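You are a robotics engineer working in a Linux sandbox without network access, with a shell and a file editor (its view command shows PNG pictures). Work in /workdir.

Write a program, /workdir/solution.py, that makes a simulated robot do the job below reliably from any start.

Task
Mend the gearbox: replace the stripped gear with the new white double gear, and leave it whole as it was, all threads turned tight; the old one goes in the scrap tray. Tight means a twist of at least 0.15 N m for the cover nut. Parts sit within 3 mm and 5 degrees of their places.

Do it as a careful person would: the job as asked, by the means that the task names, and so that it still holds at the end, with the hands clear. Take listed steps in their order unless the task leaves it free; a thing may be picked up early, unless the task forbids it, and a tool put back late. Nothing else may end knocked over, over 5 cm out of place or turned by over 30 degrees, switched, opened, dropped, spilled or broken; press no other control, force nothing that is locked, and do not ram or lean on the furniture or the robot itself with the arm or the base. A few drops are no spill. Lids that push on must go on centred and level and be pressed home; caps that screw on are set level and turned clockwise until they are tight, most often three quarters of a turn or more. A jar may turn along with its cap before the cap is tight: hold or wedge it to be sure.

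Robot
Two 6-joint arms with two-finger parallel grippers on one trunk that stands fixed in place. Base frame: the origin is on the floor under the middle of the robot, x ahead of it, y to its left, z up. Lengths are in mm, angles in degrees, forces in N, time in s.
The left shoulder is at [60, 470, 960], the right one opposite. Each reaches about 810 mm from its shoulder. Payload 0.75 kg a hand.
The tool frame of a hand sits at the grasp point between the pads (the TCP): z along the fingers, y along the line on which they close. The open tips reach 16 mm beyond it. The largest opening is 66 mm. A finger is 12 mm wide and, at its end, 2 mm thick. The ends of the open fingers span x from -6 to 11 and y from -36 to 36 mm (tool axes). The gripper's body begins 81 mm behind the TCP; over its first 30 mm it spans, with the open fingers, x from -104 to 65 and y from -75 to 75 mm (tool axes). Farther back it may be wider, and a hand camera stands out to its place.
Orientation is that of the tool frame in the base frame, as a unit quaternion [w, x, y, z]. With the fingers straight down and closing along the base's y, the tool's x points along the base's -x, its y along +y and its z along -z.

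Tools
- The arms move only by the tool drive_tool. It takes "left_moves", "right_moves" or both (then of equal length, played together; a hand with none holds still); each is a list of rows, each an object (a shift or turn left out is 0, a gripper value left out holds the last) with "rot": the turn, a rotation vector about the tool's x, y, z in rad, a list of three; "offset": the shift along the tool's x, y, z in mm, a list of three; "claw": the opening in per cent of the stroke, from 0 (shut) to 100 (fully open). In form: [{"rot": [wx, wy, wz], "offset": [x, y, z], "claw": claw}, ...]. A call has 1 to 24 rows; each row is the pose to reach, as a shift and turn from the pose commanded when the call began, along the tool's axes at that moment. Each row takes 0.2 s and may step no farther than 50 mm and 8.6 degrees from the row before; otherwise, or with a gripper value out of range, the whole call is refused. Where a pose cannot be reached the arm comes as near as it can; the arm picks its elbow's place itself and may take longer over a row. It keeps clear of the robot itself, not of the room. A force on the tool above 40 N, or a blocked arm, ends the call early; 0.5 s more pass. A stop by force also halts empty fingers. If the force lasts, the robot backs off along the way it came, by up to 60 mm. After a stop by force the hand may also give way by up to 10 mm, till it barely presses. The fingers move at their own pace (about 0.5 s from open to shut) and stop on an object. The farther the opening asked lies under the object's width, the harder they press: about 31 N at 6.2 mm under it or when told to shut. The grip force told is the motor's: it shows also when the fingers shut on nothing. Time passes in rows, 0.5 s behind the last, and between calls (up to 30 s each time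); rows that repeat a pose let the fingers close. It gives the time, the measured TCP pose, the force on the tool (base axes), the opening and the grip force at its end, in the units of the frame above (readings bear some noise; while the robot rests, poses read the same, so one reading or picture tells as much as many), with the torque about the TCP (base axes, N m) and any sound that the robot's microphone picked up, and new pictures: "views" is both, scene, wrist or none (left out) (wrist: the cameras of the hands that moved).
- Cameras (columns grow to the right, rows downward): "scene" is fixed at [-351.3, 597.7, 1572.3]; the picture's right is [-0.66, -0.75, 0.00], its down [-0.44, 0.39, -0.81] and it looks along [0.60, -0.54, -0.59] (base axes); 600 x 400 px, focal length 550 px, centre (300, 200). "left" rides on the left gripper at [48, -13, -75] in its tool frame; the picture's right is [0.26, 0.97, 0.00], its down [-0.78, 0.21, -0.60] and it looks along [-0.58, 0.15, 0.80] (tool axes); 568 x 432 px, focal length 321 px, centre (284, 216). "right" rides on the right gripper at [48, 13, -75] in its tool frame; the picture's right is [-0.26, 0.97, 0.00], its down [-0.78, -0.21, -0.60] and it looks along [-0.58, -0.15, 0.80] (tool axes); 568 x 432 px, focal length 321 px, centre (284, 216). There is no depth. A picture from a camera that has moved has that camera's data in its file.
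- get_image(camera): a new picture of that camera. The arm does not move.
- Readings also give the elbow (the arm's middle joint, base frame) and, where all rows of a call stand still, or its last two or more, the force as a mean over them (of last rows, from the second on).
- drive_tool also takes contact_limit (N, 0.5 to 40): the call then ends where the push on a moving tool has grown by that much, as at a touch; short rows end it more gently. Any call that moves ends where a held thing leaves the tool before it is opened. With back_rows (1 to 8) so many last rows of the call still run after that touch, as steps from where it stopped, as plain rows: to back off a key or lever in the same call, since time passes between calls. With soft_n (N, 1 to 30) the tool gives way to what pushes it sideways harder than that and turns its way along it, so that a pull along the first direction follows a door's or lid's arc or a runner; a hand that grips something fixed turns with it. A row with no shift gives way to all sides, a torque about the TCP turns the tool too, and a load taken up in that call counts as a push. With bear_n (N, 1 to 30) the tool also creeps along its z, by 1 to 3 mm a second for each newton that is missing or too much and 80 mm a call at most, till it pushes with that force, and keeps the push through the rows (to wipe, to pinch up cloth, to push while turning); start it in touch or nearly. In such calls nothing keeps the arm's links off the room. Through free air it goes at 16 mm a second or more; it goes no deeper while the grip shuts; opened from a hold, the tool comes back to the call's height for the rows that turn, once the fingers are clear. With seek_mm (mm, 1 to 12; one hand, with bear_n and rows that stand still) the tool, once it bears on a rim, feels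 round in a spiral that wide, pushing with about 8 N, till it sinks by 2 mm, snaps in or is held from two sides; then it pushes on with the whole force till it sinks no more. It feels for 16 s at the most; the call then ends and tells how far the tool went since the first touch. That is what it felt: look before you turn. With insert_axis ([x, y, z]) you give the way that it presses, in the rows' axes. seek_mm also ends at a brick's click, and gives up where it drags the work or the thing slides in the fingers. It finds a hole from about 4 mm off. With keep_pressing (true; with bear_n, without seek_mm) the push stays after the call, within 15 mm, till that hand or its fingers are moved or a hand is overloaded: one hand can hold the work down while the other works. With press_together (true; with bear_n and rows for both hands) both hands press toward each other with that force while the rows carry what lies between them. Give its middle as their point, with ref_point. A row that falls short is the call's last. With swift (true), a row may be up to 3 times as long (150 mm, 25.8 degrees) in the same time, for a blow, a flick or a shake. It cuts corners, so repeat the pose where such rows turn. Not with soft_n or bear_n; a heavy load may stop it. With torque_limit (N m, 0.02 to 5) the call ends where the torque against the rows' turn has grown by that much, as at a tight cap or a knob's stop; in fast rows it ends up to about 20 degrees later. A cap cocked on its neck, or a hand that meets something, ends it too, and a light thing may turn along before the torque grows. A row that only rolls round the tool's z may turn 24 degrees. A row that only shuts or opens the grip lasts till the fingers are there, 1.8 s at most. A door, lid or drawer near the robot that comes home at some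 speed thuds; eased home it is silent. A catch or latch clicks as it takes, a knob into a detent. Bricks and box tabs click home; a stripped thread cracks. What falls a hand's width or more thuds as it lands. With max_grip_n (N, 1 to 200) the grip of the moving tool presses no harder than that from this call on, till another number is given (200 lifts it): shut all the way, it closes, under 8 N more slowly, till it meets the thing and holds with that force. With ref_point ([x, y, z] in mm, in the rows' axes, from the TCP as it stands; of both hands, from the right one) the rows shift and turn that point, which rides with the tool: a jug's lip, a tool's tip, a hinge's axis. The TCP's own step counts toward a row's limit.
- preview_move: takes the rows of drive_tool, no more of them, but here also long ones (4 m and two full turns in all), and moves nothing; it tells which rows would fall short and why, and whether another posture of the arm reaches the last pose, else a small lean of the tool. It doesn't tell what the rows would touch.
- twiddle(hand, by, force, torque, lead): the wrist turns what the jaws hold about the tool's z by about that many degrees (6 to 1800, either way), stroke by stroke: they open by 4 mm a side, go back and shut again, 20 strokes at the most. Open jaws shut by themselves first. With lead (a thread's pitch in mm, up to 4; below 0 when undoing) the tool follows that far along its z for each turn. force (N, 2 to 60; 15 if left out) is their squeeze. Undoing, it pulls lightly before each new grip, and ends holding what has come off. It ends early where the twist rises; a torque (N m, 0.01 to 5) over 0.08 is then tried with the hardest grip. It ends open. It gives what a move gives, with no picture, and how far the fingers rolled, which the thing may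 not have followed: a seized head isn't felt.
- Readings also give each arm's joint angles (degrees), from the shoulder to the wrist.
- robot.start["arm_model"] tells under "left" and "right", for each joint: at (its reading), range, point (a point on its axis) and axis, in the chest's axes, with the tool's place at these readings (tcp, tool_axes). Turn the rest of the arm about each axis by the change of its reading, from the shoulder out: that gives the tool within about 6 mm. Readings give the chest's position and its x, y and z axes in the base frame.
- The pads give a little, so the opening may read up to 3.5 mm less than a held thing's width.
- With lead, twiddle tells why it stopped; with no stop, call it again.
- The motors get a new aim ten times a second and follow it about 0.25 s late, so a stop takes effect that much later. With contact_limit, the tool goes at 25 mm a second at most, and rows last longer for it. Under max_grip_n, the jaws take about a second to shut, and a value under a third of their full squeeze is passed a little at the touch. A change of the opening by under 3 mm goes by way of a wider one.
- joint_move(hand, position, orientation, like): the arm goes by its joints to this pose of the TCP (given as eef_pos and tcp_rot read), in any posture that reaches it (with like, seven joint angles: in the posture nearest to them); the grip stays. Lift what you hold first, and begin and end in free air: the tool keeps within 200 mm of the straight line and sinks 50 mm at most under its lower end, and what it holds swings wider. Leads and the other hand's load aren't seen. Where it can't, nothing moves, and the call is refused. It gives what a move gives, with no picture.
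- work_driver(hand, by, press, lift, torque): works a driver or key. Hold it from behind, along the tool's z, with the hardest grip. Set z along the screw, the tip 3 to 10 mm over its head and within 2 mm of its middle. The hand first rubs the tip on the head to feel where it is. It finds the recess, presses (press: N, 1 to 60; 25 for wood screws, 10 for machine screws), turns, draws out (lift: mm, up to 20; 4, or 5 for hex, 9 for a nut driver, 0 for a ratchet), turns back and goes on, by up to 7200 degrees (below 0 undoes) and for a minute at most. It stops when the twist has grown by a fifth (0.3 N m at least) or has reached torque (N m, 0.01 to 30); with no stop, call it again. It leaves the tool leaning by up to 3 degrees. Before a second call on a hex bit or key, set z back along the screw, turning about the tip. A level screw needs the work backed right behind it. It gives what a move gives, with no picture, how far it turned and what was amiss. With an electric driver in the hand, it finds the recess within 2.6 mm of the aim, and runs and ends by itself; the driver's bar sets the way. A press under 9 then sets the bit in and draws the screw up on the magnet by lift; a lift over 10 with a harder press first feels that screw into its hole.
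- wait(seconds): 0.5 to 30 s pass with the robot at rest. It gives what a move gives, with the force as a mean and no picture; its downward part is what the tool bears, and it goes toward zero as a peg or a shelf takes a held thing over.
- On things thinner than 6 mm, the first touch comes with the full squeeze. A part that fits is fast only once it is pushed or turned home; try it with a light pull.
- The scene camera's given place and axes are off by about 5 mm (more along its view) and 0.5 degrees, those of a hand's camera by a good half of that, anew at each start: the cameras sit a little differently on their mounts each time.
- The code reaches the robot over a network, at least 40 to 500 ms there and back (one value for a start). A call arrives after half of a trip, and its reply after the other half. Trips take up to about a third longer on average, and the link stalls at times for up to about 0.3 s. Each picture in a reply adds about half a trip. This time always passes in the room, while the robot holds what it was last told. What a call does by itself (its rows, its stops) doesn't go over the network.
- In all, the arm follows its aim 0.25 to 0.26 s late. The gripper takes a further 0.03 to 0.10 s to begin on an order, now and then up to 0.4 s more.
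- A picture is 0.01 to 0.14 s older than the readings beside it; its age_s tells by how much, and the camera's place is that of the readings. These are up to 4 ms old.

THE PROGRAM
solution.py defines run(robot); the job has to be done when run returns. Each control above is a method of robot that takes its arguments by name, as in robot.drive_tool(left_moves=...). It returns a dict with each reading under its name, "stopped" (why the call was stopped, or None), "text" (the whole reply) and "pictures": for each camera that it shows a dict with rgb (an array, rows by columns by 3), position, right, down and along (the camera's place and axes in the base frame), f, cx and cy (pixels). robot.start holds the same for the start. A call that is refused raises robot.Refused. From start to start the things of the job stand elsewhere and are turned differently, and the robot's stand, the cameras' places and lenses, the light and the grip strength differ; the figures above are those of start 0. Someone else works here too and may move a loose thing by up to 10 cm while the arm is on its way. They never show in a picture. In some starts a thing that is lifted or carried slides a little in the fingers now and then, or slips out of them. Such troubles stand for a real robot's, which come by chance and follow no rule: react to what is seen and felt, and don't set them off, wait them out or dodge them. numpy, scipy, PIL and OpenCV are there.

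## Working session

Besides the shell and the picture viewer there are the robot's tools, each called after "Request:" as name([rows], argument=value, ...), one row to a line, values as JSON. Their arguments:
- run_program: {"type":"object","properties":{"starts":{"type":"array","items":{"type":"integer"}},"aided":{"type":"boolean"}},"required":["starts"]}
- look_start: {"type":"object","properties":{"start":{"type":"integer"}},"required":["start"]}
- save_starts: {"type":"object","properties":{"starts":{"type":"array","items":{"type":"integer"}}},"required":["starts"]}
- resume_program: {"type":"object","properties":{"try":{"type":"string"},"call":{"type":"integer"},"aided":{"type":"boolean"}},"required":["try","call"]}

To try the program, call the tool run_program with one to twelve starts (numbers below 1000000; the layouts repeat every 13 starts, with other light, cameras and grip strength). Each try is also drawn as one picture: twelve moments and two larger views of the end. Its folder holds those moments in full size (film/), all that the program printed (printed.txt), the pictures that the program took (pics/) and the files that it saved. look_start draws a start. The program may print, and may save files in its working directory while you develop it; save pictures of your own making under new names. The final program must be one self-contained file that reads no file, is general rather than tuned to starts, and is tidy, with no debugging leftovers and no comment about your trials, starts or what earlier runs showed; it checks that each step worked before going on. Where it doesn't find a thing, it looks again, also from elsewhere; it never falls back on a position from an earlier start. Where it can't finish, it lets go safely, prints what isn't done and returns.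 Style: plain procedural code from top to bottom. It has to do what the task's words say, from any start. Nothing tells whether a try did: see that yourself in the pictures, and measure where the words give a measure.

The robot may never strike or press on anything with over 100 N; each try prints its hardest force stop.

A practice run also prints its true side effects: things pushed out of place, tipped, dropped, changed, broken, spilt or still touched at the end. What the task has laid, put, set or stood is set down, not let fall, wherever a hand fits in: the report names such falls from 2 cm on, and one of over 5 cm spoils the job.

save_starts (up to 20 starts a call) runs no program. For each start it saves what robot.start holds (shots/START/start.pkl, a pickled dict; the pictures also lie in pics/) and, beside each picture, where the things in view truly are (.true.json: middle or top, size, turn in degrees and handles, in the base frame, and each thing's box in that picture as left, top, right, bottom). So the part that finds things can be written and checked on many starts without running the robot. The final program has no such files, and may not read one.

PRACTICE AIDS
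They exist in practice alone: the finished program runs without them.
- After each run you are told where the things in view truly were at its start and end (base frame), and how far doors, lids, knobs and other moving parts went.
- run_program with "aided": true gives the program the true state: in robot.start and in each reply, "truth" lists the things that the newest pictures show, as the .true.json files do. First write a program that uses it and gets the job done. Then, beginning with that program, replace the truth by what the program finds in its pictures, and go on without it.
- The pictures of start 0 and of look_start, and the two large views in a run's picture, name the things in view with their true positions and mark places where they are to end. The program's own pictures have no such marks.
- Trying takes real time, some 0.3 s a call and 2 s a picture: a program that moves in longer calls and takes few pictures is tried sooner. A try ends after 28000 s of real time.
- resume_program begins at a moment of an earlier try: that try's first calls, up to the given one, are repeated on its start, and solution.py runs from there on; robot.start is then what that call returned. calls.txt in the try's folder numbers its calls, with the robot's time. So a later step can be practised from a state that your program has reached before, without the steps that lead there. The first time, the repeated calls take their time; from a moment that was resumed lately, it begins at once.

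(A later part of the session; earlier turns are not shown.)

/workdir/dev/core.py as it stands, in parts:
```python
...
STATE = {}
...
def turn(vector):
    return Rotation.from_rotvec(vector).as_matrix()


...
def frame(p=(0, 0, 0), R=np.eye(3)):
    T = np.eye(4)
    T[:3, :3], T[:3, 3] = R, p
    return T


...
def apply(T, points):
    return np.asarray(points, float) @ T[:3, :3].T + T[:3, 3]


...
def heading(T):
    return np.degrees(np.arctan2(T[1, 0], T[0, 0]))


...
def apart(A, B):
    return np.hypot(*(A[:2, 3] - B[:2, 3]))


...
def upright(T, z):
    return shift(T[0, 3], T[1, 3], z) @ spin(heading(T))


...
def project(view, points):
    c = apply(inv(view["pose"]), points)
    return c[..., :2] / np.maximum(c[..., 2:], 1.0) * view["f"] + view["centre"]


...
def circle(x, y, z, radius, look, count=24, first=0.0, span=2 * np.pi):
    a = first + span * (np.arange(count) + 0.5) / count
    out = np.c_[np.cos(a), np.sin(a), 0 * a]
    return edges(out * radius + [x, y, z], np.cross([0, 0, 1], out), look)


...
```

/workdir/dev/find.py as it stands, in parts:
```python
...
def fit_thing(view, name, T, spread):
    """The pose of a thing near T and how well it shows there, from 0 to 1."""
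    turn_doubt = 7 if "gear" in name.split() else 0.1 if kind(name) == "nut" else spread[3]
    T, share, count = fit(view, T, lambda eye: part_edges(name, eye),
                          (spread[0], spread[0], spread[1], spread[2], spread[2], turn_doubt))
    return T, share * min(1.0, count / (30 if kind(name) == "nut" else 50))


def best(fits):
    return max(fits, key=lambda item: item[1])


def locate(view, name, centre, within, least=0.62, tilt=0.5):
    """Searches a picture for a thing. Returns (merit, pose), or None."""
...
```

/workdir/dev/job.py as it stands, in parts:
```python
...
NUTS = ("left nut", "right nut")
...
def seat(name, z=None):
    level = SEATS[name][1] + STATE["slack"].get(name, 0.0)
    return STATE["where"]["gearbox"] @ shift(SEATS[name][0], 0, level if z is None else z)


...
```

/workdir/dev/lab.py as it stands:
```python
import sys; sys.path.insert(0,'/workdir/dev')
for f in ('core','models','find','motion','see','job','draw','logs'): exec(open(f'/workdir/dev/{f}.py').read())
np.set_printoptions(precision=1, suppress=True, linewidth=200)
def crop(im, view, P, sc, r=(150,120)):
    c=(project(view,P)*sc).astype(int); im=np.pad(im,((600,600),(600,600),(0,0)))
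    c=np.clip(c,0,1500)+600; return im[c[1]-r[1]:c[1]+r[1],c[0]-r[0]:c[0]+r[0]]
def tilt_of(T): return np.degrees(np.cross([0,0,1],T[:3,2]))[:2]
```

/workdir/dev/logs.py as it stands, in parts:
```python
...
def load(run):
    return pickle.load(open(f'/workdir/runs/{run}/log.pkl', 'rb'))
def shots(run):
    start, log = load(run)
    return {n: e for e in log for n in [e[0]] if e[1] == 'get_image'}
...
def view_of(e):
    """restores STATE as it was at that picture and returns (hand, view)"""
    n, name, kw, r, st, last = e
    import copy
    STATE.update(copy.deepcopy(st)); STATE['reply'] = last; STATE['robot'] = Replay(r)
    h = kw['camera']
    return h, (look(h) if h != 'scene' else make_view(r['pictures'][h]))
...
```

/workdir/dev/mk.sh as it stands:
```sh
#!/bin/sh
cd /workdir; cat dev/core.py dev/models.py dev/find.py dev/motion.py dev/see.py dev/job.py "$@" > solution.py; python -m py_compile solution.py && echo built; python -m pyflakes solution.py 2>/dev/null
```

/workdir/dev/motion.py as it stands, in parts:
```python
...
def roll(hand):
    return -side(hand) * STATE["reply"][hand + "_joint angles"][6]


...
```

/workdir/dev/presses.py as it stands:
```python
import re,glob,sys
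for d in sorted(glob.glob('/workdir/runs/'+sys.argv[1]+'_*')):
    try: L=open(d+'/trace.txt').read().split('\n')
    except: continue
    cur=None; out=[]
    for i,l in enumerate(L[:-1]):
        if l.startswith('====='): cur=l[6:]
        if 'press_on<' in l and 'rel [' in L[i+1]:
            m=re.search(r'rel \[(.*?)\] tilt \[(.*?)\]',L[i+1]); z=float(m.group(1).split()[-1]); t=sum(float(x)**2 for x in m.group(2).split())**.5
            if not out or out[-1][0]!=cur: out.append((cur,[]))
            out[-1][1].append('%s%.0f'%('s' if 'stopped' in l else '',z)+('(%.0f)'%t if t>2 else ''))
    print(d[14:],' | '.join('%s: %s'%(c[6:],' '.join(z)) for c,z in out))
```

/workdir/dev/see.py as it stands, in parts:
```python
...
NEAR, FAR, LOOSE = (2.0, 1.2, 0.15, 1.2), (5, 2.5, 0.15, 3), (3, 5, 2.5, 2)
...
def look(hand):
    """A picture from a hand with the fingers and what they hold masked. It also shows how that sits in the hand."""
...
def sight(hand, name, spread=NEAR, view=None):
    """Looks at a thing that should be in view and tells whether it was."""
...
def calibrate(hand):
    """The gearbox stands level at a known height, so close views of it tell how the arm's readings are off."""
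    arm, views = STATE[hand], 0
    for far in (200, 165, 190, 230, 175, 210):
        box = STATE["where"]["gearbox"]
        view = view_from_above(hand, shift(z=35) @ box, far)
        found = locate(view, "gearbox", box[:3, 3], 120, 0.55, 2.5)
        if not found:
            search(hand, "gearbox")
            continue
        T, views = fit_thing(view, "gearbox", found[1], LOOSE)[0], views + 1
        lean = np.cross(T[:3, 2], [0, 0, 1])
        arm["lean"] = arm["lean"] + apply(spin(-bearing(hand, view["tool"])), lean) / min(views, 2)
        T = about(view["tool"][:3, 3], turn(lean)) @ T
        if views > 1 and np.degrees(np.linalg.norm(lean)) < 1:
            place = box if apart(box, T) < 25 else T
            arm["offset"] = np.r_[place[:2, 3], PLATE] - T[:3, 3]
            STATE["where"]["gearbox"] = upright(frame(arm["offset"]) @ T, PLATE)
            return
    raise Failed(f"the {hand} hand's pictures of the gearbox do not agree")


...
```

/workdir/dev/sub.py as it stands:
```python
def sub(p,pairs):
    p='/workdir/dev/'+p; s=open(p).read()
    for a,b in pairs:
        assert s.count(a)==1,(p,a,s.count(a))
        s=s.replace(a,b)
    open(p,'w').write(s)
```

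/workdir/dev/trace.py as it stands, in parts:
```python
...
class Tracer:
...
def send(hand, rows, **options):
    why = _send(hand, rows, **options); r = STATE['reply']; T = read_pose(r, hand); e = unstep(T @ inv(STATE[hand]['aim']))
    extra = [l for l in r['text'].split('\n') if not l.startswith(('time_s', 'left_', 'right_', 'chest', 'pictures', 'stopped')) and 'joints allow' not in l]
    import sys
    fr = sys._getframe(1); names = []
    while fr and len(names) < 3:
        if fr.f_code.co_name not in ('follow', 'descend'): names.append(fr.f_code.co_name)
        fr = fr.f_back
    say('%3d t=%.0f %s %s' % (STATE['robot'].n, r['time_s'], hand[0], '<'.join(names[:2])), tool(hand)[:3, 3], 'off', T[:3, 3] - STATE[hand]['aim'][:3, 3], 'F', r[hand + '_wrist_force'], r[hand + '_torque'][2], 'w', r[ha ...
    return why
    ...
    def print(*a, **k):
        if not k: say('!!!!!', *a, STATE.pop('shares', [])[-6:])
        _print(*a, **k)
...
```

```bash
cd /workdir && cat dev/logs.py && cat > /tmp/ng.py <<'E'
exec(open('/workdir/dev/lab.py').read())
import re
for run in sys.argv[1:]:
    start,LOG=load(run)
    L=open(f'/workdir/runs/{run}/trace.txt').read()
    ns=[int(n) for n in re.findall(r'#(\d+) new_grip',L)]
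    out=[]
    for n,name,kw,r,st,last in LOG:
        if n in ns:
            STATE.clear(); STATE.update(st); STATE['reply']=last; hand=kw['camera']
            class R:
                def get_image(s,camera): return r
            STATE['robot']=R()
            view=look(hand); B=STATE['where']['gearbox']
            T,s=fit_thing(view,'gearbox',B,NEAR)
            ok=sight(hand,'gearbox',view=view); B2=STATE['where']['gearbox']
            t=[x for x in r['truth'] if x['name']=='gearbox frame' and 'centre' in x]
            nm=min(NUTS,key=lambda k:apart(seat(k),view['tool']))
            N,sn=fit_thing(view,nm,seat(nm),(2.5,.8,.15,0))
            out.append('%d roll%d s%.2f ok%d dz%.1f z%.1f yaw %.1f->%.1f (%s) nut%.2f d%s'%(n,roll(hand),s,ok,B2[2,3]-B[2,3],B2[2,3],heading(B),heading(B2),t and t[0]['yaw'],sn,(N-seat(nm))[:3,3]))
    print(run); print('\n'.join(out))
E
python /tmp/ng.py 016_start19 016_start25 2>&1 | cut -c1-120
```

```text
import pickle, glob, sys
def load(run):
    return pickle.load(open(f'/workdir/runs/{run}/log.pkl', 'rb'))
def shots(run):
    start, log = load(run)
    return {n: e for e in log for n in [e[0]] if e[1] == 'get_image'}
class Replay:
    def __init__(s, r): s.r = r; s.n = 0
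    def get_image(s, camera): return s.r
def view_of(e):
    """restores STATE as it was at that picture and returns (hand, view)"""
    n, name, kw, r, st, last = e
    import copy
    STATE.update(copy.deepcopy(st)); STATE['reply'] = last; STATE['robot'] = Replay(r)
    h = kw['camera']
    return h, (look(h) if h != 'scene' else make_view(r['pictures'][h]))
def truth_of(e, name): return [t for t in e[3]['truth'] if t['name'] == name and 'centre' in t]
016_start19
29 roll164 s0.81 ok1 dz0.0 z764.9 yaw -84.3->-84.5 (-84.0) nut0.75 d[0.4 0.2 0. ]
42 roll163 s0.81 ok1 dz0.3 z765.2 yaw -84.3->-83.0 (-82.0) nut0.78 d[0.4 0.2 0.1]
48 roll163 s0.81 ok1 dz0.1 z765.0 yaw -84.3->-81.0 (-80.0) nut0.78 d[0.4 0.2 0. ]
53 roll164 s0.79 ok1 dz0.1 z764.9 yaw -84.3->-79.6 (-79.0) nut0.77 d[0.4 0.2 0.1]
63 roll163 s0.41 ok1 dz0.1 z765.0 yaw -84.3->-76.1 (-75.0) nut0.78 d[0.4 0.2 0.1]
70 roll163 s0.39 ok1 dz0.0 z764.9 yaw -84.3->-74.1 (-73.0) nut0.78 d[0.4 0.3 0.1]
78 roll163 s0.39 ok0 dz0.0 z764.9 yaw -84.3->-84.3 (-71.0) nut0.78 d[-1.   2.4  0.1]
88 roll163 s0.38 ok0 dz0.0 z764.9 yaw -84.3->-84.3 (-65.0) nut0.77 d[-1.5  5.   0. ]
95 roll-1 s0.39 ok0 dz0.0 z764.9 yaw -84.3->-84.3 (-63.0) nut0.81 d[-0.8  0.4 -0.1]
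142 roll164 s0.80 ok1 dz0.2 z764.1 yaw -82.2->-82.1 (-80.0) nut0.85 d[-0.2 -0.6 -1. ]
150 roll163 s0.72 ok1 dz0.4 z764.3 yaw -82.2->-83.4 (-81.0) nut0.82 d[-0.3 -0.8 -1.3]
166 roll163 s0.79 ok1 dz0.2 z764.1 yaw -82.2->-83.3 (-82.0) nut0.83 d[-0.3 -0.7 -0.9]
171 roll163 s0.78 ok1 dz0.3 z764.2 yaw -82.2->-82.7 (-81.0) nut0.80 d[-0.4 -0.7 -0.9]
176 roll163 s0.77 ok1 dz-0.0 z763.9 yaw -82.2->-82.9 (-82.0) nut0.81 d[-0.4 -0.6 -0.8]
181 roll164 s0.77 ok1 dz0.2 z764.1 yaw -82.2->-82.7 (-81.0) nut0.79 d[-0.4 -0.7 -0.9]
192 roll163 s0.73 ok1 dz0.6 z764.6 yaw -82.2->-83.8 (-82.0) nut0.81 d[-0.3 -0.7 -0.9]
198 roll163 s0.64 ok1 dz0.4 z764.3 yaw -82.2->-85.8 (-84.0) nut0.79 d[-0.5 -1.  -1.5]
204 roll-1 s0.81 ok1 dz-0.8 z763.1 yaw -82.2->-86.4 (-85.0) nut0.81 d[-0.   0.1 -0.4]
425 roll-164 s0.78 ok1 dz0.2 z764.0 yaw -86.4->-86.3 (-85.0) nut0.81 d[-0.4 -0.5 -0.7]
435 roll-163 s0.79 ok1 dz0.3 z764.2 yaw -86.4->-86.5 (-85.0) nut0.84 d[-0.4 -0.6 -0.9]
448 roll-163 s0.78 ok1 dz0.1 z764.0 yaw -86.4->-86.4 (-85.0) nut0.79 d[-0.4 -0.5 -0.8]
455 roll-163 s0.79 ok1 dz0.3 z764.1 yaw -86.4->-86.4 (-85.0) nut0.80 d[-0.4 -0.5 -0.8]
461 roll-163 s0.78 ok1 dz0.1 z764.0 yaw -86.4->-87.2 (-86.0) nut0.83 d[-0.4 -0.6 -1. ]
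466 roll-163 s0.80 ok1 dz-0.0 z763.8 yaw -86.4->-88.7 (-87.0) nut0.86 d[-0.5 -0.6 -1. ]
481 roll-164 s0.78 ok1 dz0.3 z764.2 yaw -86.4->-88.4 (-87.0) nut0.81 d[-0.4 -0.6 -1.1]
487 roll24 s0.71 ok1 dz-0.3 z763.6 yaw -86.4->-91.7 (-90.0) nut0.78 d[ 0.3  0.  -0.6]
532 roll-164 s0.66 ok1 dz-0.1 z764.8 yaw -90.7->-90.4 (-90.0) nut0.75 d[ 0.2  0.2 -0.2]
539 roll-163 s0.14 ok1 dz-0.3 z764.6 yaw -90.7->-92.1 (-92.0) nut0.76 d[ 0.2  0.2 -0.2]
551 roll-163 s0.64 ok1 dz0.1 z765.0 yaw -90.7->-93.2 (-93.0) nut0.73 d[0.4 0.1 0. ]
556 roll-163 s0.65 ok1 dz0.4 z765.3 yaw -90.7->-93.4 (-93.0) nut0.75 d[ 0.4  0.2 -0.1]
561 roll-163 s0.65 ok1 dz0.1 z765.0 yaw -90.7->-93.3 (-93.0) nut0.74 d[ 0.3  0.2 -0.1]
568 roll-163 s0.65 ok1 dz0.0 z764.9 yaw -90.7->-94.2 (-94.0) nut0.76 d[0.3 0.  0.1]
580 roll-163 s0.71 ok1 dz0.3 z765.2 yaw -90.7->-94.8 (-94.0) nut0.73 d[ 0.3  0.3 -0.6]
586 roll75 s0.73 ok1 dz-0.3 z764.6 yaw -90.7->-94.3 (-93.0) nut0.81 d[ 0.4  0.5 -0.1]
016_start25
46 roll164 s0.74 ok1 dz-0.7 z764.2 yaw -80.2->-80.6 (-84.0) nut0.84 d[ 1.5  0.7 -0.5]
54 roll163 s0.75 ok1 dz-0.4 z764.5 yaw -80.2->-80.0 (-83.0) nut0.86 d[ 1.5  0.7 -0.3]
58 roll163 s0.76 ok1 dz-0.5 z764.4 yaw -80.2->-80.1 (-83.0) nut0.85 d[ 1.5  0.7 -0.5]
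64 roll163 s0.74 ok1 dz-0.6 z764.3 yaw -80.2->-77.3 (-80.0) nut0.86 d[ 1.5  0.7 -0.3]
72 roll163 s0.71 ok1 dz-1.1 z763.8 yaw -80.2->-76.6 (-79.0) nut0.83 d[ 1.4  0.6 -0.1]
78 roll163 s0.53 ok1 dz-1.0 z763.9 yaw -80.2->-74.1 (-77.0) nut0.84 d[1.6 0.7 0.1]
83 roll163 s0.53 ok1 dz-0.9 z764.0 yaw -80.2->-72.8 (-76.0) nut0.86 d[1.6 0.6 0.2]
89 roll163 s0.41 ok1 dz-1.8 z763.1 yaw -80.2->-70.1 (-73.0) nut0.86 d[1.6 0.4 0.5]
98 roll-1 s0.36 ok1 dz-0.1 z764.8 yaw -80.2->-67.8 (-71.0) nut0.71 d[ 1.6  0.6 -1.2]
136 roll164 s0.82 ok1 dz-0.0 z763.7 yaw -86.0->-86.4 (-84.0) nut0.83 d[-0.3  0.1  0.1]
145 roll163 s0.81 ok1 dz-0.1 z763.6 yaw -86.0->-88.0 (-85.0) nut0.77 d[-0.3  0.3  0.4]
158 roll163 s0.81 ok1 dz-0.0 z763.7 yaw -86.0->-89.1 (-86.0) nut0.82 d[-0.3  0.2  0.3]
164 roll163 s0.80 ok1 dz-0.3 z763.3 yaw -86.0->-91.6 (-89.0) nut0.81 d[-0.4  0.3  0.4]
179 roll163 s0.69 ok1 dz0.1 z763.8 yaw -86.0->-92.6 (-91.0) nut0.81 d[-0.4  0.4  0.5]
190 roll163 s0.45 ok1 dz-0.1 z763.6 yaw -86.0->-92.7 (-91.0) nut0.81 d[-0.3  0.4  0.5]
198 roll163 s0.45 ok1 dz0.1 z763.7 yaw -86.0->-93.0 (-91.0) nut0.78 d[-0.3  0.5  0.7]
203 roll163 s0.44 ok1 dz0.0 z763.7 yaw -86.0->-93.7 (-92.0) nut0.78 d[-0.3  0.4  0.4]
213 roll-1 s0.46 ok1 dz-0.1 z763.6 yaw -86.0->-94.4 (-92.0) nut0.78 d[-0.8 -0.6  0.7]
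432 roll-164 s0.73 ok1 dz-0.3 z763.5 yaw -94.7->-94.8 (-93.0) nut0.83 d[-0.2  0.3  0.6]
441 roll-164 s0.72 ok1 dz-0.5 z763.4 yaw -94.7->-94.9 (-93.0) nut0.83 d[-0.1  0.4  0.7]
447 roll-163 s0.69 ok1 dz-0.6 z763.3 yaw -94.7->-94.8 (-93.0) nut0.83 d[-0.1  0.4  0.7]
452 roll-164 s0.71 ok1 dz-0.5 z763.3 yaw -94.7->-95.4 (-93.0) nut0.81 d[-0.2  0.3  0.6]
458 roll-163 s0.72 ok1 dz-0.6 z763.2 yaw -94.7->-96.3 (-94.0) nut0.84 d[-0.2  0.4  0.6]
468 roll-163 s0.78 ok1 dz-0.4 z763.5 yaw -94.7->-96.1 (-94.0) nut0.83 d[-0.1  0.3  0.5]
474 roll-163 s0.75 ok1 dz-0.3 z763.6 yaw -94.7->-96.9 (-95.0) nut0.79 d[-0.2  0.3  0.4]
479 roll34 s0.80 ok1 dz-0.5 z763.4 yaw -94.7->-99.0 (-97.0) nut0.71 d[-0.9 -0.   0.5]
538 roll-164 s0.66 ok1 dz-1.2 z763.9 yaw -94.0->-94.8 (-97.0) nut0.73 d[ 1.6  0.4 -0.6]
543 roll-163 s0.64 ok1 dz-1.2 z764.0 yaw -94.0->-95.2 (-98.0) nut0.70 d[ 1.5  0.5 -0.7]
548 roll-163 s0.64 ok1 dz-1.5 z763.7 yaw -94.0->-96.3 (-99.0) nut0.70 d[ 1.4  0.4 -0.8]
553 roll-163 s0.63 ok1 dz-1.4 z763.7 yaw -94.0->-96.9 (-99.0) nut0.71 d[ 1.3  0.5 -0.8]
562 roll-163 s0.64 ok1 dz-1.1 z764.0 yaw -94.0->-97.3 (-100.0) nut0.67 d[ 1.4  0.4 -0.8]
569 roll-163 s0.64 ok1 dz-1.1 z764.1 yaw -94.0->-97.6 (-100.0) nut0.70 d[ 1.3  0.4 -0.6]
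573 roll-163 s0.64 ok1 dz-1.3 z763.8 yaw -94.0->-97.6 (-100.0) nut0.71 d[ 1.2  0.4 -0.8]
577 roll29 s0.70 ok1 dz0.2 z765.4 yaw -94.0->-96.7 (-100.0) nut0.68 d[ 1.3  0.6 -1.7]
```

```bash
cd /workdir && grep -h "calibrate" runs/016_start25/trace.txt | cut -c1-200; cat > /tmp/ln.py <<'E'
exec(open('/workdir/dev/lab.py').read())
import re
for run in sys.argv[1:]:
    S=shots(run)
    L=open(f'/workdir/runs/{run}/trace.txt').read()
    ns=sorted(set(int(n) for n in re.findall(r'#(\d+) gearbox',L)))
    res={}
    for n in ns[::2]:
        if n not in S or S[n][2]['camera']=='scene' or 'home' not in S[n][4]: continue
        hand,view=view_of(S[n])
        if not sight(hand,'gearbox',FAR,view): continue
        T,s=fit_thing(view,'gearbox',STATE['where']['gearbox'],LOOSE)
        if s>0.72: res.setdefault((hand,'cover' in STATE['fitted']),[]).append(tilt_of(T))
    print(run,' | '.join('%s cov%d n%d med %s sd %s'%(*k,len(v),np.median(v,0),np.std(v,0)) for k,v in sorted(res.items())))
E
time python /tmp/ln.py 016_start19 016_start20 016_start22 016_start24 016_start25 016_start27 016_start31 2>&1 | cut -c1-250
```

```text
    #13 calibrate gearbox d [-0.  0.  0.] tilt [ 0.7 -1.7] in tool [-11.9  -3.5 153.3] slack 0.0 ['ge 0.06', 'ge 0.82'] T(379 59 769 y-65 t0) 
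    #15 calibrate gearbox d [-0.  0. -0.] tilt [ 0.2 -0.1] in tool [  3.   -5.6 115.3] slack 0.0 ['ge 0.15', 'ge 0.80'] T(379 59 769 y-65 t0) 
  calibrated right [1.1 1.5 0. ] [-5.2 -1.   0.5]
    #18 calibrate gearbox d [-0. -0.  0.] tilt [0.9 2.8] in tool [ -3.9   3.9 154. ] slack 0.0 ['ge 0.30', 'ge 0.85'] T(379 59 769 y-65 t0) 
    #20 calibrate gearbox d [-0.  0. -0.] tilt [ 1.2 -2.6] in tool [ -3.   11.5 116.9] slack 0.0 ['ge 0.06', 'ge 0.71'] T(379 59 769 y-65 t0) 
    #22 calibrate gearbox d [ 0.1  0.1 -0.2] tilt [-0.5  0.1] in tool [-11.8   5.7 131. ] slack 0.0 ['ge 0.06', 'ge 0.74'] T(379 59 769 y-65 t0) 
  calibrated left [ 0.5 -1.9  0. ] [-4.6 -5.3 -0.8]
016_start19 left cov0 n10 med [-0.1  0.1] sd [0.2 0.3] | left cov1 n12 med [-0.2  0.7] sd [0.2 2. ] | right cov0 n3 med [ 0.4 -0.2] sd [0.5 0.2] | right cov1 n5 med [0.1 0.2] sd [0.7 0.5]
016_start20 right cov0 n13 med [-0.  -0.2] sd [0.2 0.1] | right cov1 n18 med [ 0.2 -0. ] sd [0.7 1. ]
016_start22 left cov0 n11 med [-0.  -0.3] sd [0.1 0.2] | left cov1 n18 med [-0.1  0. ] sd [0.3 1. ] | right cov0 n4 med [ 0.1 -0.6] sd [0.4 0.2]
016_start24 left cov0 n2 med [-0.3 -0.7] sd [0.1 0.1] | right cov0 n8 med [ 0.4 -0.5] sd [0.1 0.2] | right cov1 n15 med [0.2 0. ] sd [0.7 1.8]
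016_start25 left cov0 n10 med [-0.6  1.6] sd [0.3 0.5] | left cov1 n13 med [-1.1  1.6] sd [0.3 0.4] | right cov0 n3 med [ 0.3 -0.8] sd [0.  0.1] | right cov1 n6 med [-0.4 -0.9] sd [0.3 0.2]
016_start27 left cov0 n5 med [-0.5 -0.4] sd [0.3 0.2] | left cov1 n7 med [-0.3 -0.4] sd [0.2 0.6] | right cov0 n8 med [-0.1 -0.5] sd [0.1 0.1] | right cov1 n7 med [0.1 0.2] sd [0.8 2.3]
016_start31 left cov0 n3 med [-0.1 -0.6] sd [0.1 0.1] | left cov1 n7 med [ 0.1 -0.3] sd [0.2 0.2] | right cov0 n12 med [ 0.1 -0.8] sd [0.3 0.2] | right cov1 n7 med [ 0.  -0.4] sd [1.4 2. ]
real	0m25.196s
user	0m47.865s
sys	0m0.579s
```

```bash
cd /workdir && cat dev/draw.py && cat > /tmp/cal.py <<'E'
exec(open('/workdir/dev/lab.py').read())
S=shots('016_start25'); ims=[]
for n in (18,20,22):
    hand,view=view_of(S[n]); box=STATE['where']['gearbox']
    found=locate(view,'gearbox',box[:3,3],120,.55,2.5)
    T,s=fit_thing(view,'gearbox',found[1],LOOSE); print(n,tilt_of(T),s)
    m,w,_=STATE['last_fit']; im=cv2.resize(S[n][3]['pictures'][hand]['rgb'],None,fx=1.4,fy=1.4)
    for p,ww in zip((project(view,apply(T,m[:,:3]))+.5)*1.4,w): cv2.circle(im,tuple(p.astype(int)),1,(0,255,0) if ww>.5 else (255,0,0),-1)
    ims.append(im)
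    for a in (-4,-2,0,2,4):
        T2,s2=fit_thing(view,'gearbox',upright(T,T[2,3])@frame(R=turn([np.radians(a),0,0])),LOOSE); print('   ',a,tilt_of(T2),'%.2f'%s2,T2[:3,3])
cv2.imwrite('/tmp/a.png',np.hstack(ims[:2])[...,::-1])
E
python /tmp/cal.py
```

```text
def overlay(view, T, sc=2, model=None, w=None):
    im=(255*(view['rgb']/255)**.8).astype(np.uint8).copy(); im[view['free']==0]=im[view['free']==0]//2+np.array([0,0,50],np.uint8)
    im=cv2.resize(im,None,fx=sc,fy=sc,interpolation=cv2.INTER_CUBIC)
    if model is None: model,w=STATE['last_fit'][:2]
    if w is None: w=np.ones(len(model))
    for q,k in zip((project(view,apply(T,model[:,:3]))+.5)*sc,w):
        cv2.circle(im,tuple(int(a) for a in q),1,(0,255,0) if k>.4 else (255,0,0),-1)
    return im
def sheet(ims,cols,path):
    h=max(i.shape[0] for i in ims); w=max(i.shape[1] for i in ims)
    M=np.zeros((h*((len(ims)+cols-1)//cols),w*cols,3),np.uint8)
    for k,i in enumerate(ims): M[k//cols*h:k//cols*h+i.shape[0],k%cols*w:k%cols*w+i.shape[1]]=i
    cv2.imwrite(path,M[...,::-1])
18 [0.9 2.8] 0.8533988067732811
    -4 [0.9 2.8] 0.85 [372.4  70.7 765.2]
    -2 [0.9 2.8] 0.85 [372.4  70.7 765.2]
    0 [0.9 2.8] 0.85 [372.4  70.7 765.2]
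    2 [0.9 2.8] 0.85 [372.4  70.7 765.2]
    4 [0.9 2.8] 0.85 [372.4  70.7 765.2]
20 [ 1.2 -2.6] 0.7056513367844437
    -4 [-0.2  0.8] 0.81 [380.4  67.3 764.9]
    -2 [-0.2  0.8] 0.81 [380.4  67.3 764.9]
    0 [ 1.2 -2.6] 0.71 [382.6  68.6 764.7]
    2 [ 1.2 -2.6] 0.71 [382.6  68.6 764.7]
    4 [ 1.2 -2.6] 0.71 [382.6  68.6 764.7]
22 [-0.5  0.1] 0.7394541306871982
    -4 [ 0.1 -0.1] 0.75 [378.8  66.8 764.3]
    -2 [-0.4 -0.1] 0.75 [378.2  67.5 765.1]
    0 [-0.5  0.1] 0.74 [377.6  67.8 765.8]
    2 [-0.5  0.1] 0.74 [377.7  67.8 765.8]
    4 [ 0.1 -0.1] 0.75 [378.8  66.8 764.3]
```

View /tmp/a.png

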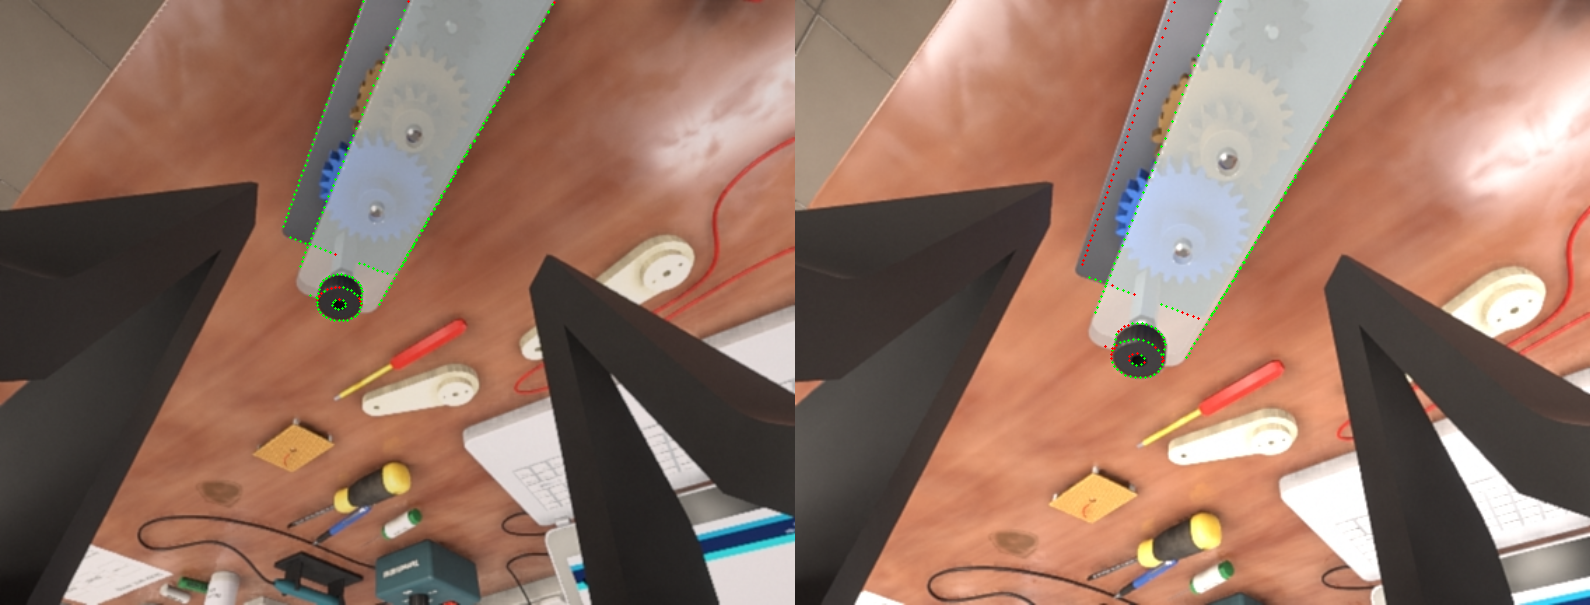

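```bash
cd /workdir/dev && python - <<'E'
from sub import sub
sub('see.py',[
('''        T, views = fit_thing(view, "gearbox", found[1], LOOSE)[0], views + 1
''','''        guesses = [found[1] @ frame(R=turn([tilt, 0, 0])) for tilt in np.radians([-3.5, 0, 3.5])]
        T, views = best(fit_thing(view, "gearbox", guess, LOOSE) for guess in guesses)[0], views + 1
''')])
sub('trace.py',[("""        import sys
        if sys._getframe(1).f_code.co_name in ('new_grip', 'calibrate', 'take_off', '<genexpr>x'):""","""        import sys
        if sys._getframe(1).f_code.co_name in ('new_grip', 'take_off') or sys._getframe(3).f_code.co_name == 'calibrate' and spread == LOOSE:""")])
E
cd /workdir && dev/mk.sh dev/trace.py
```

```text
built
```

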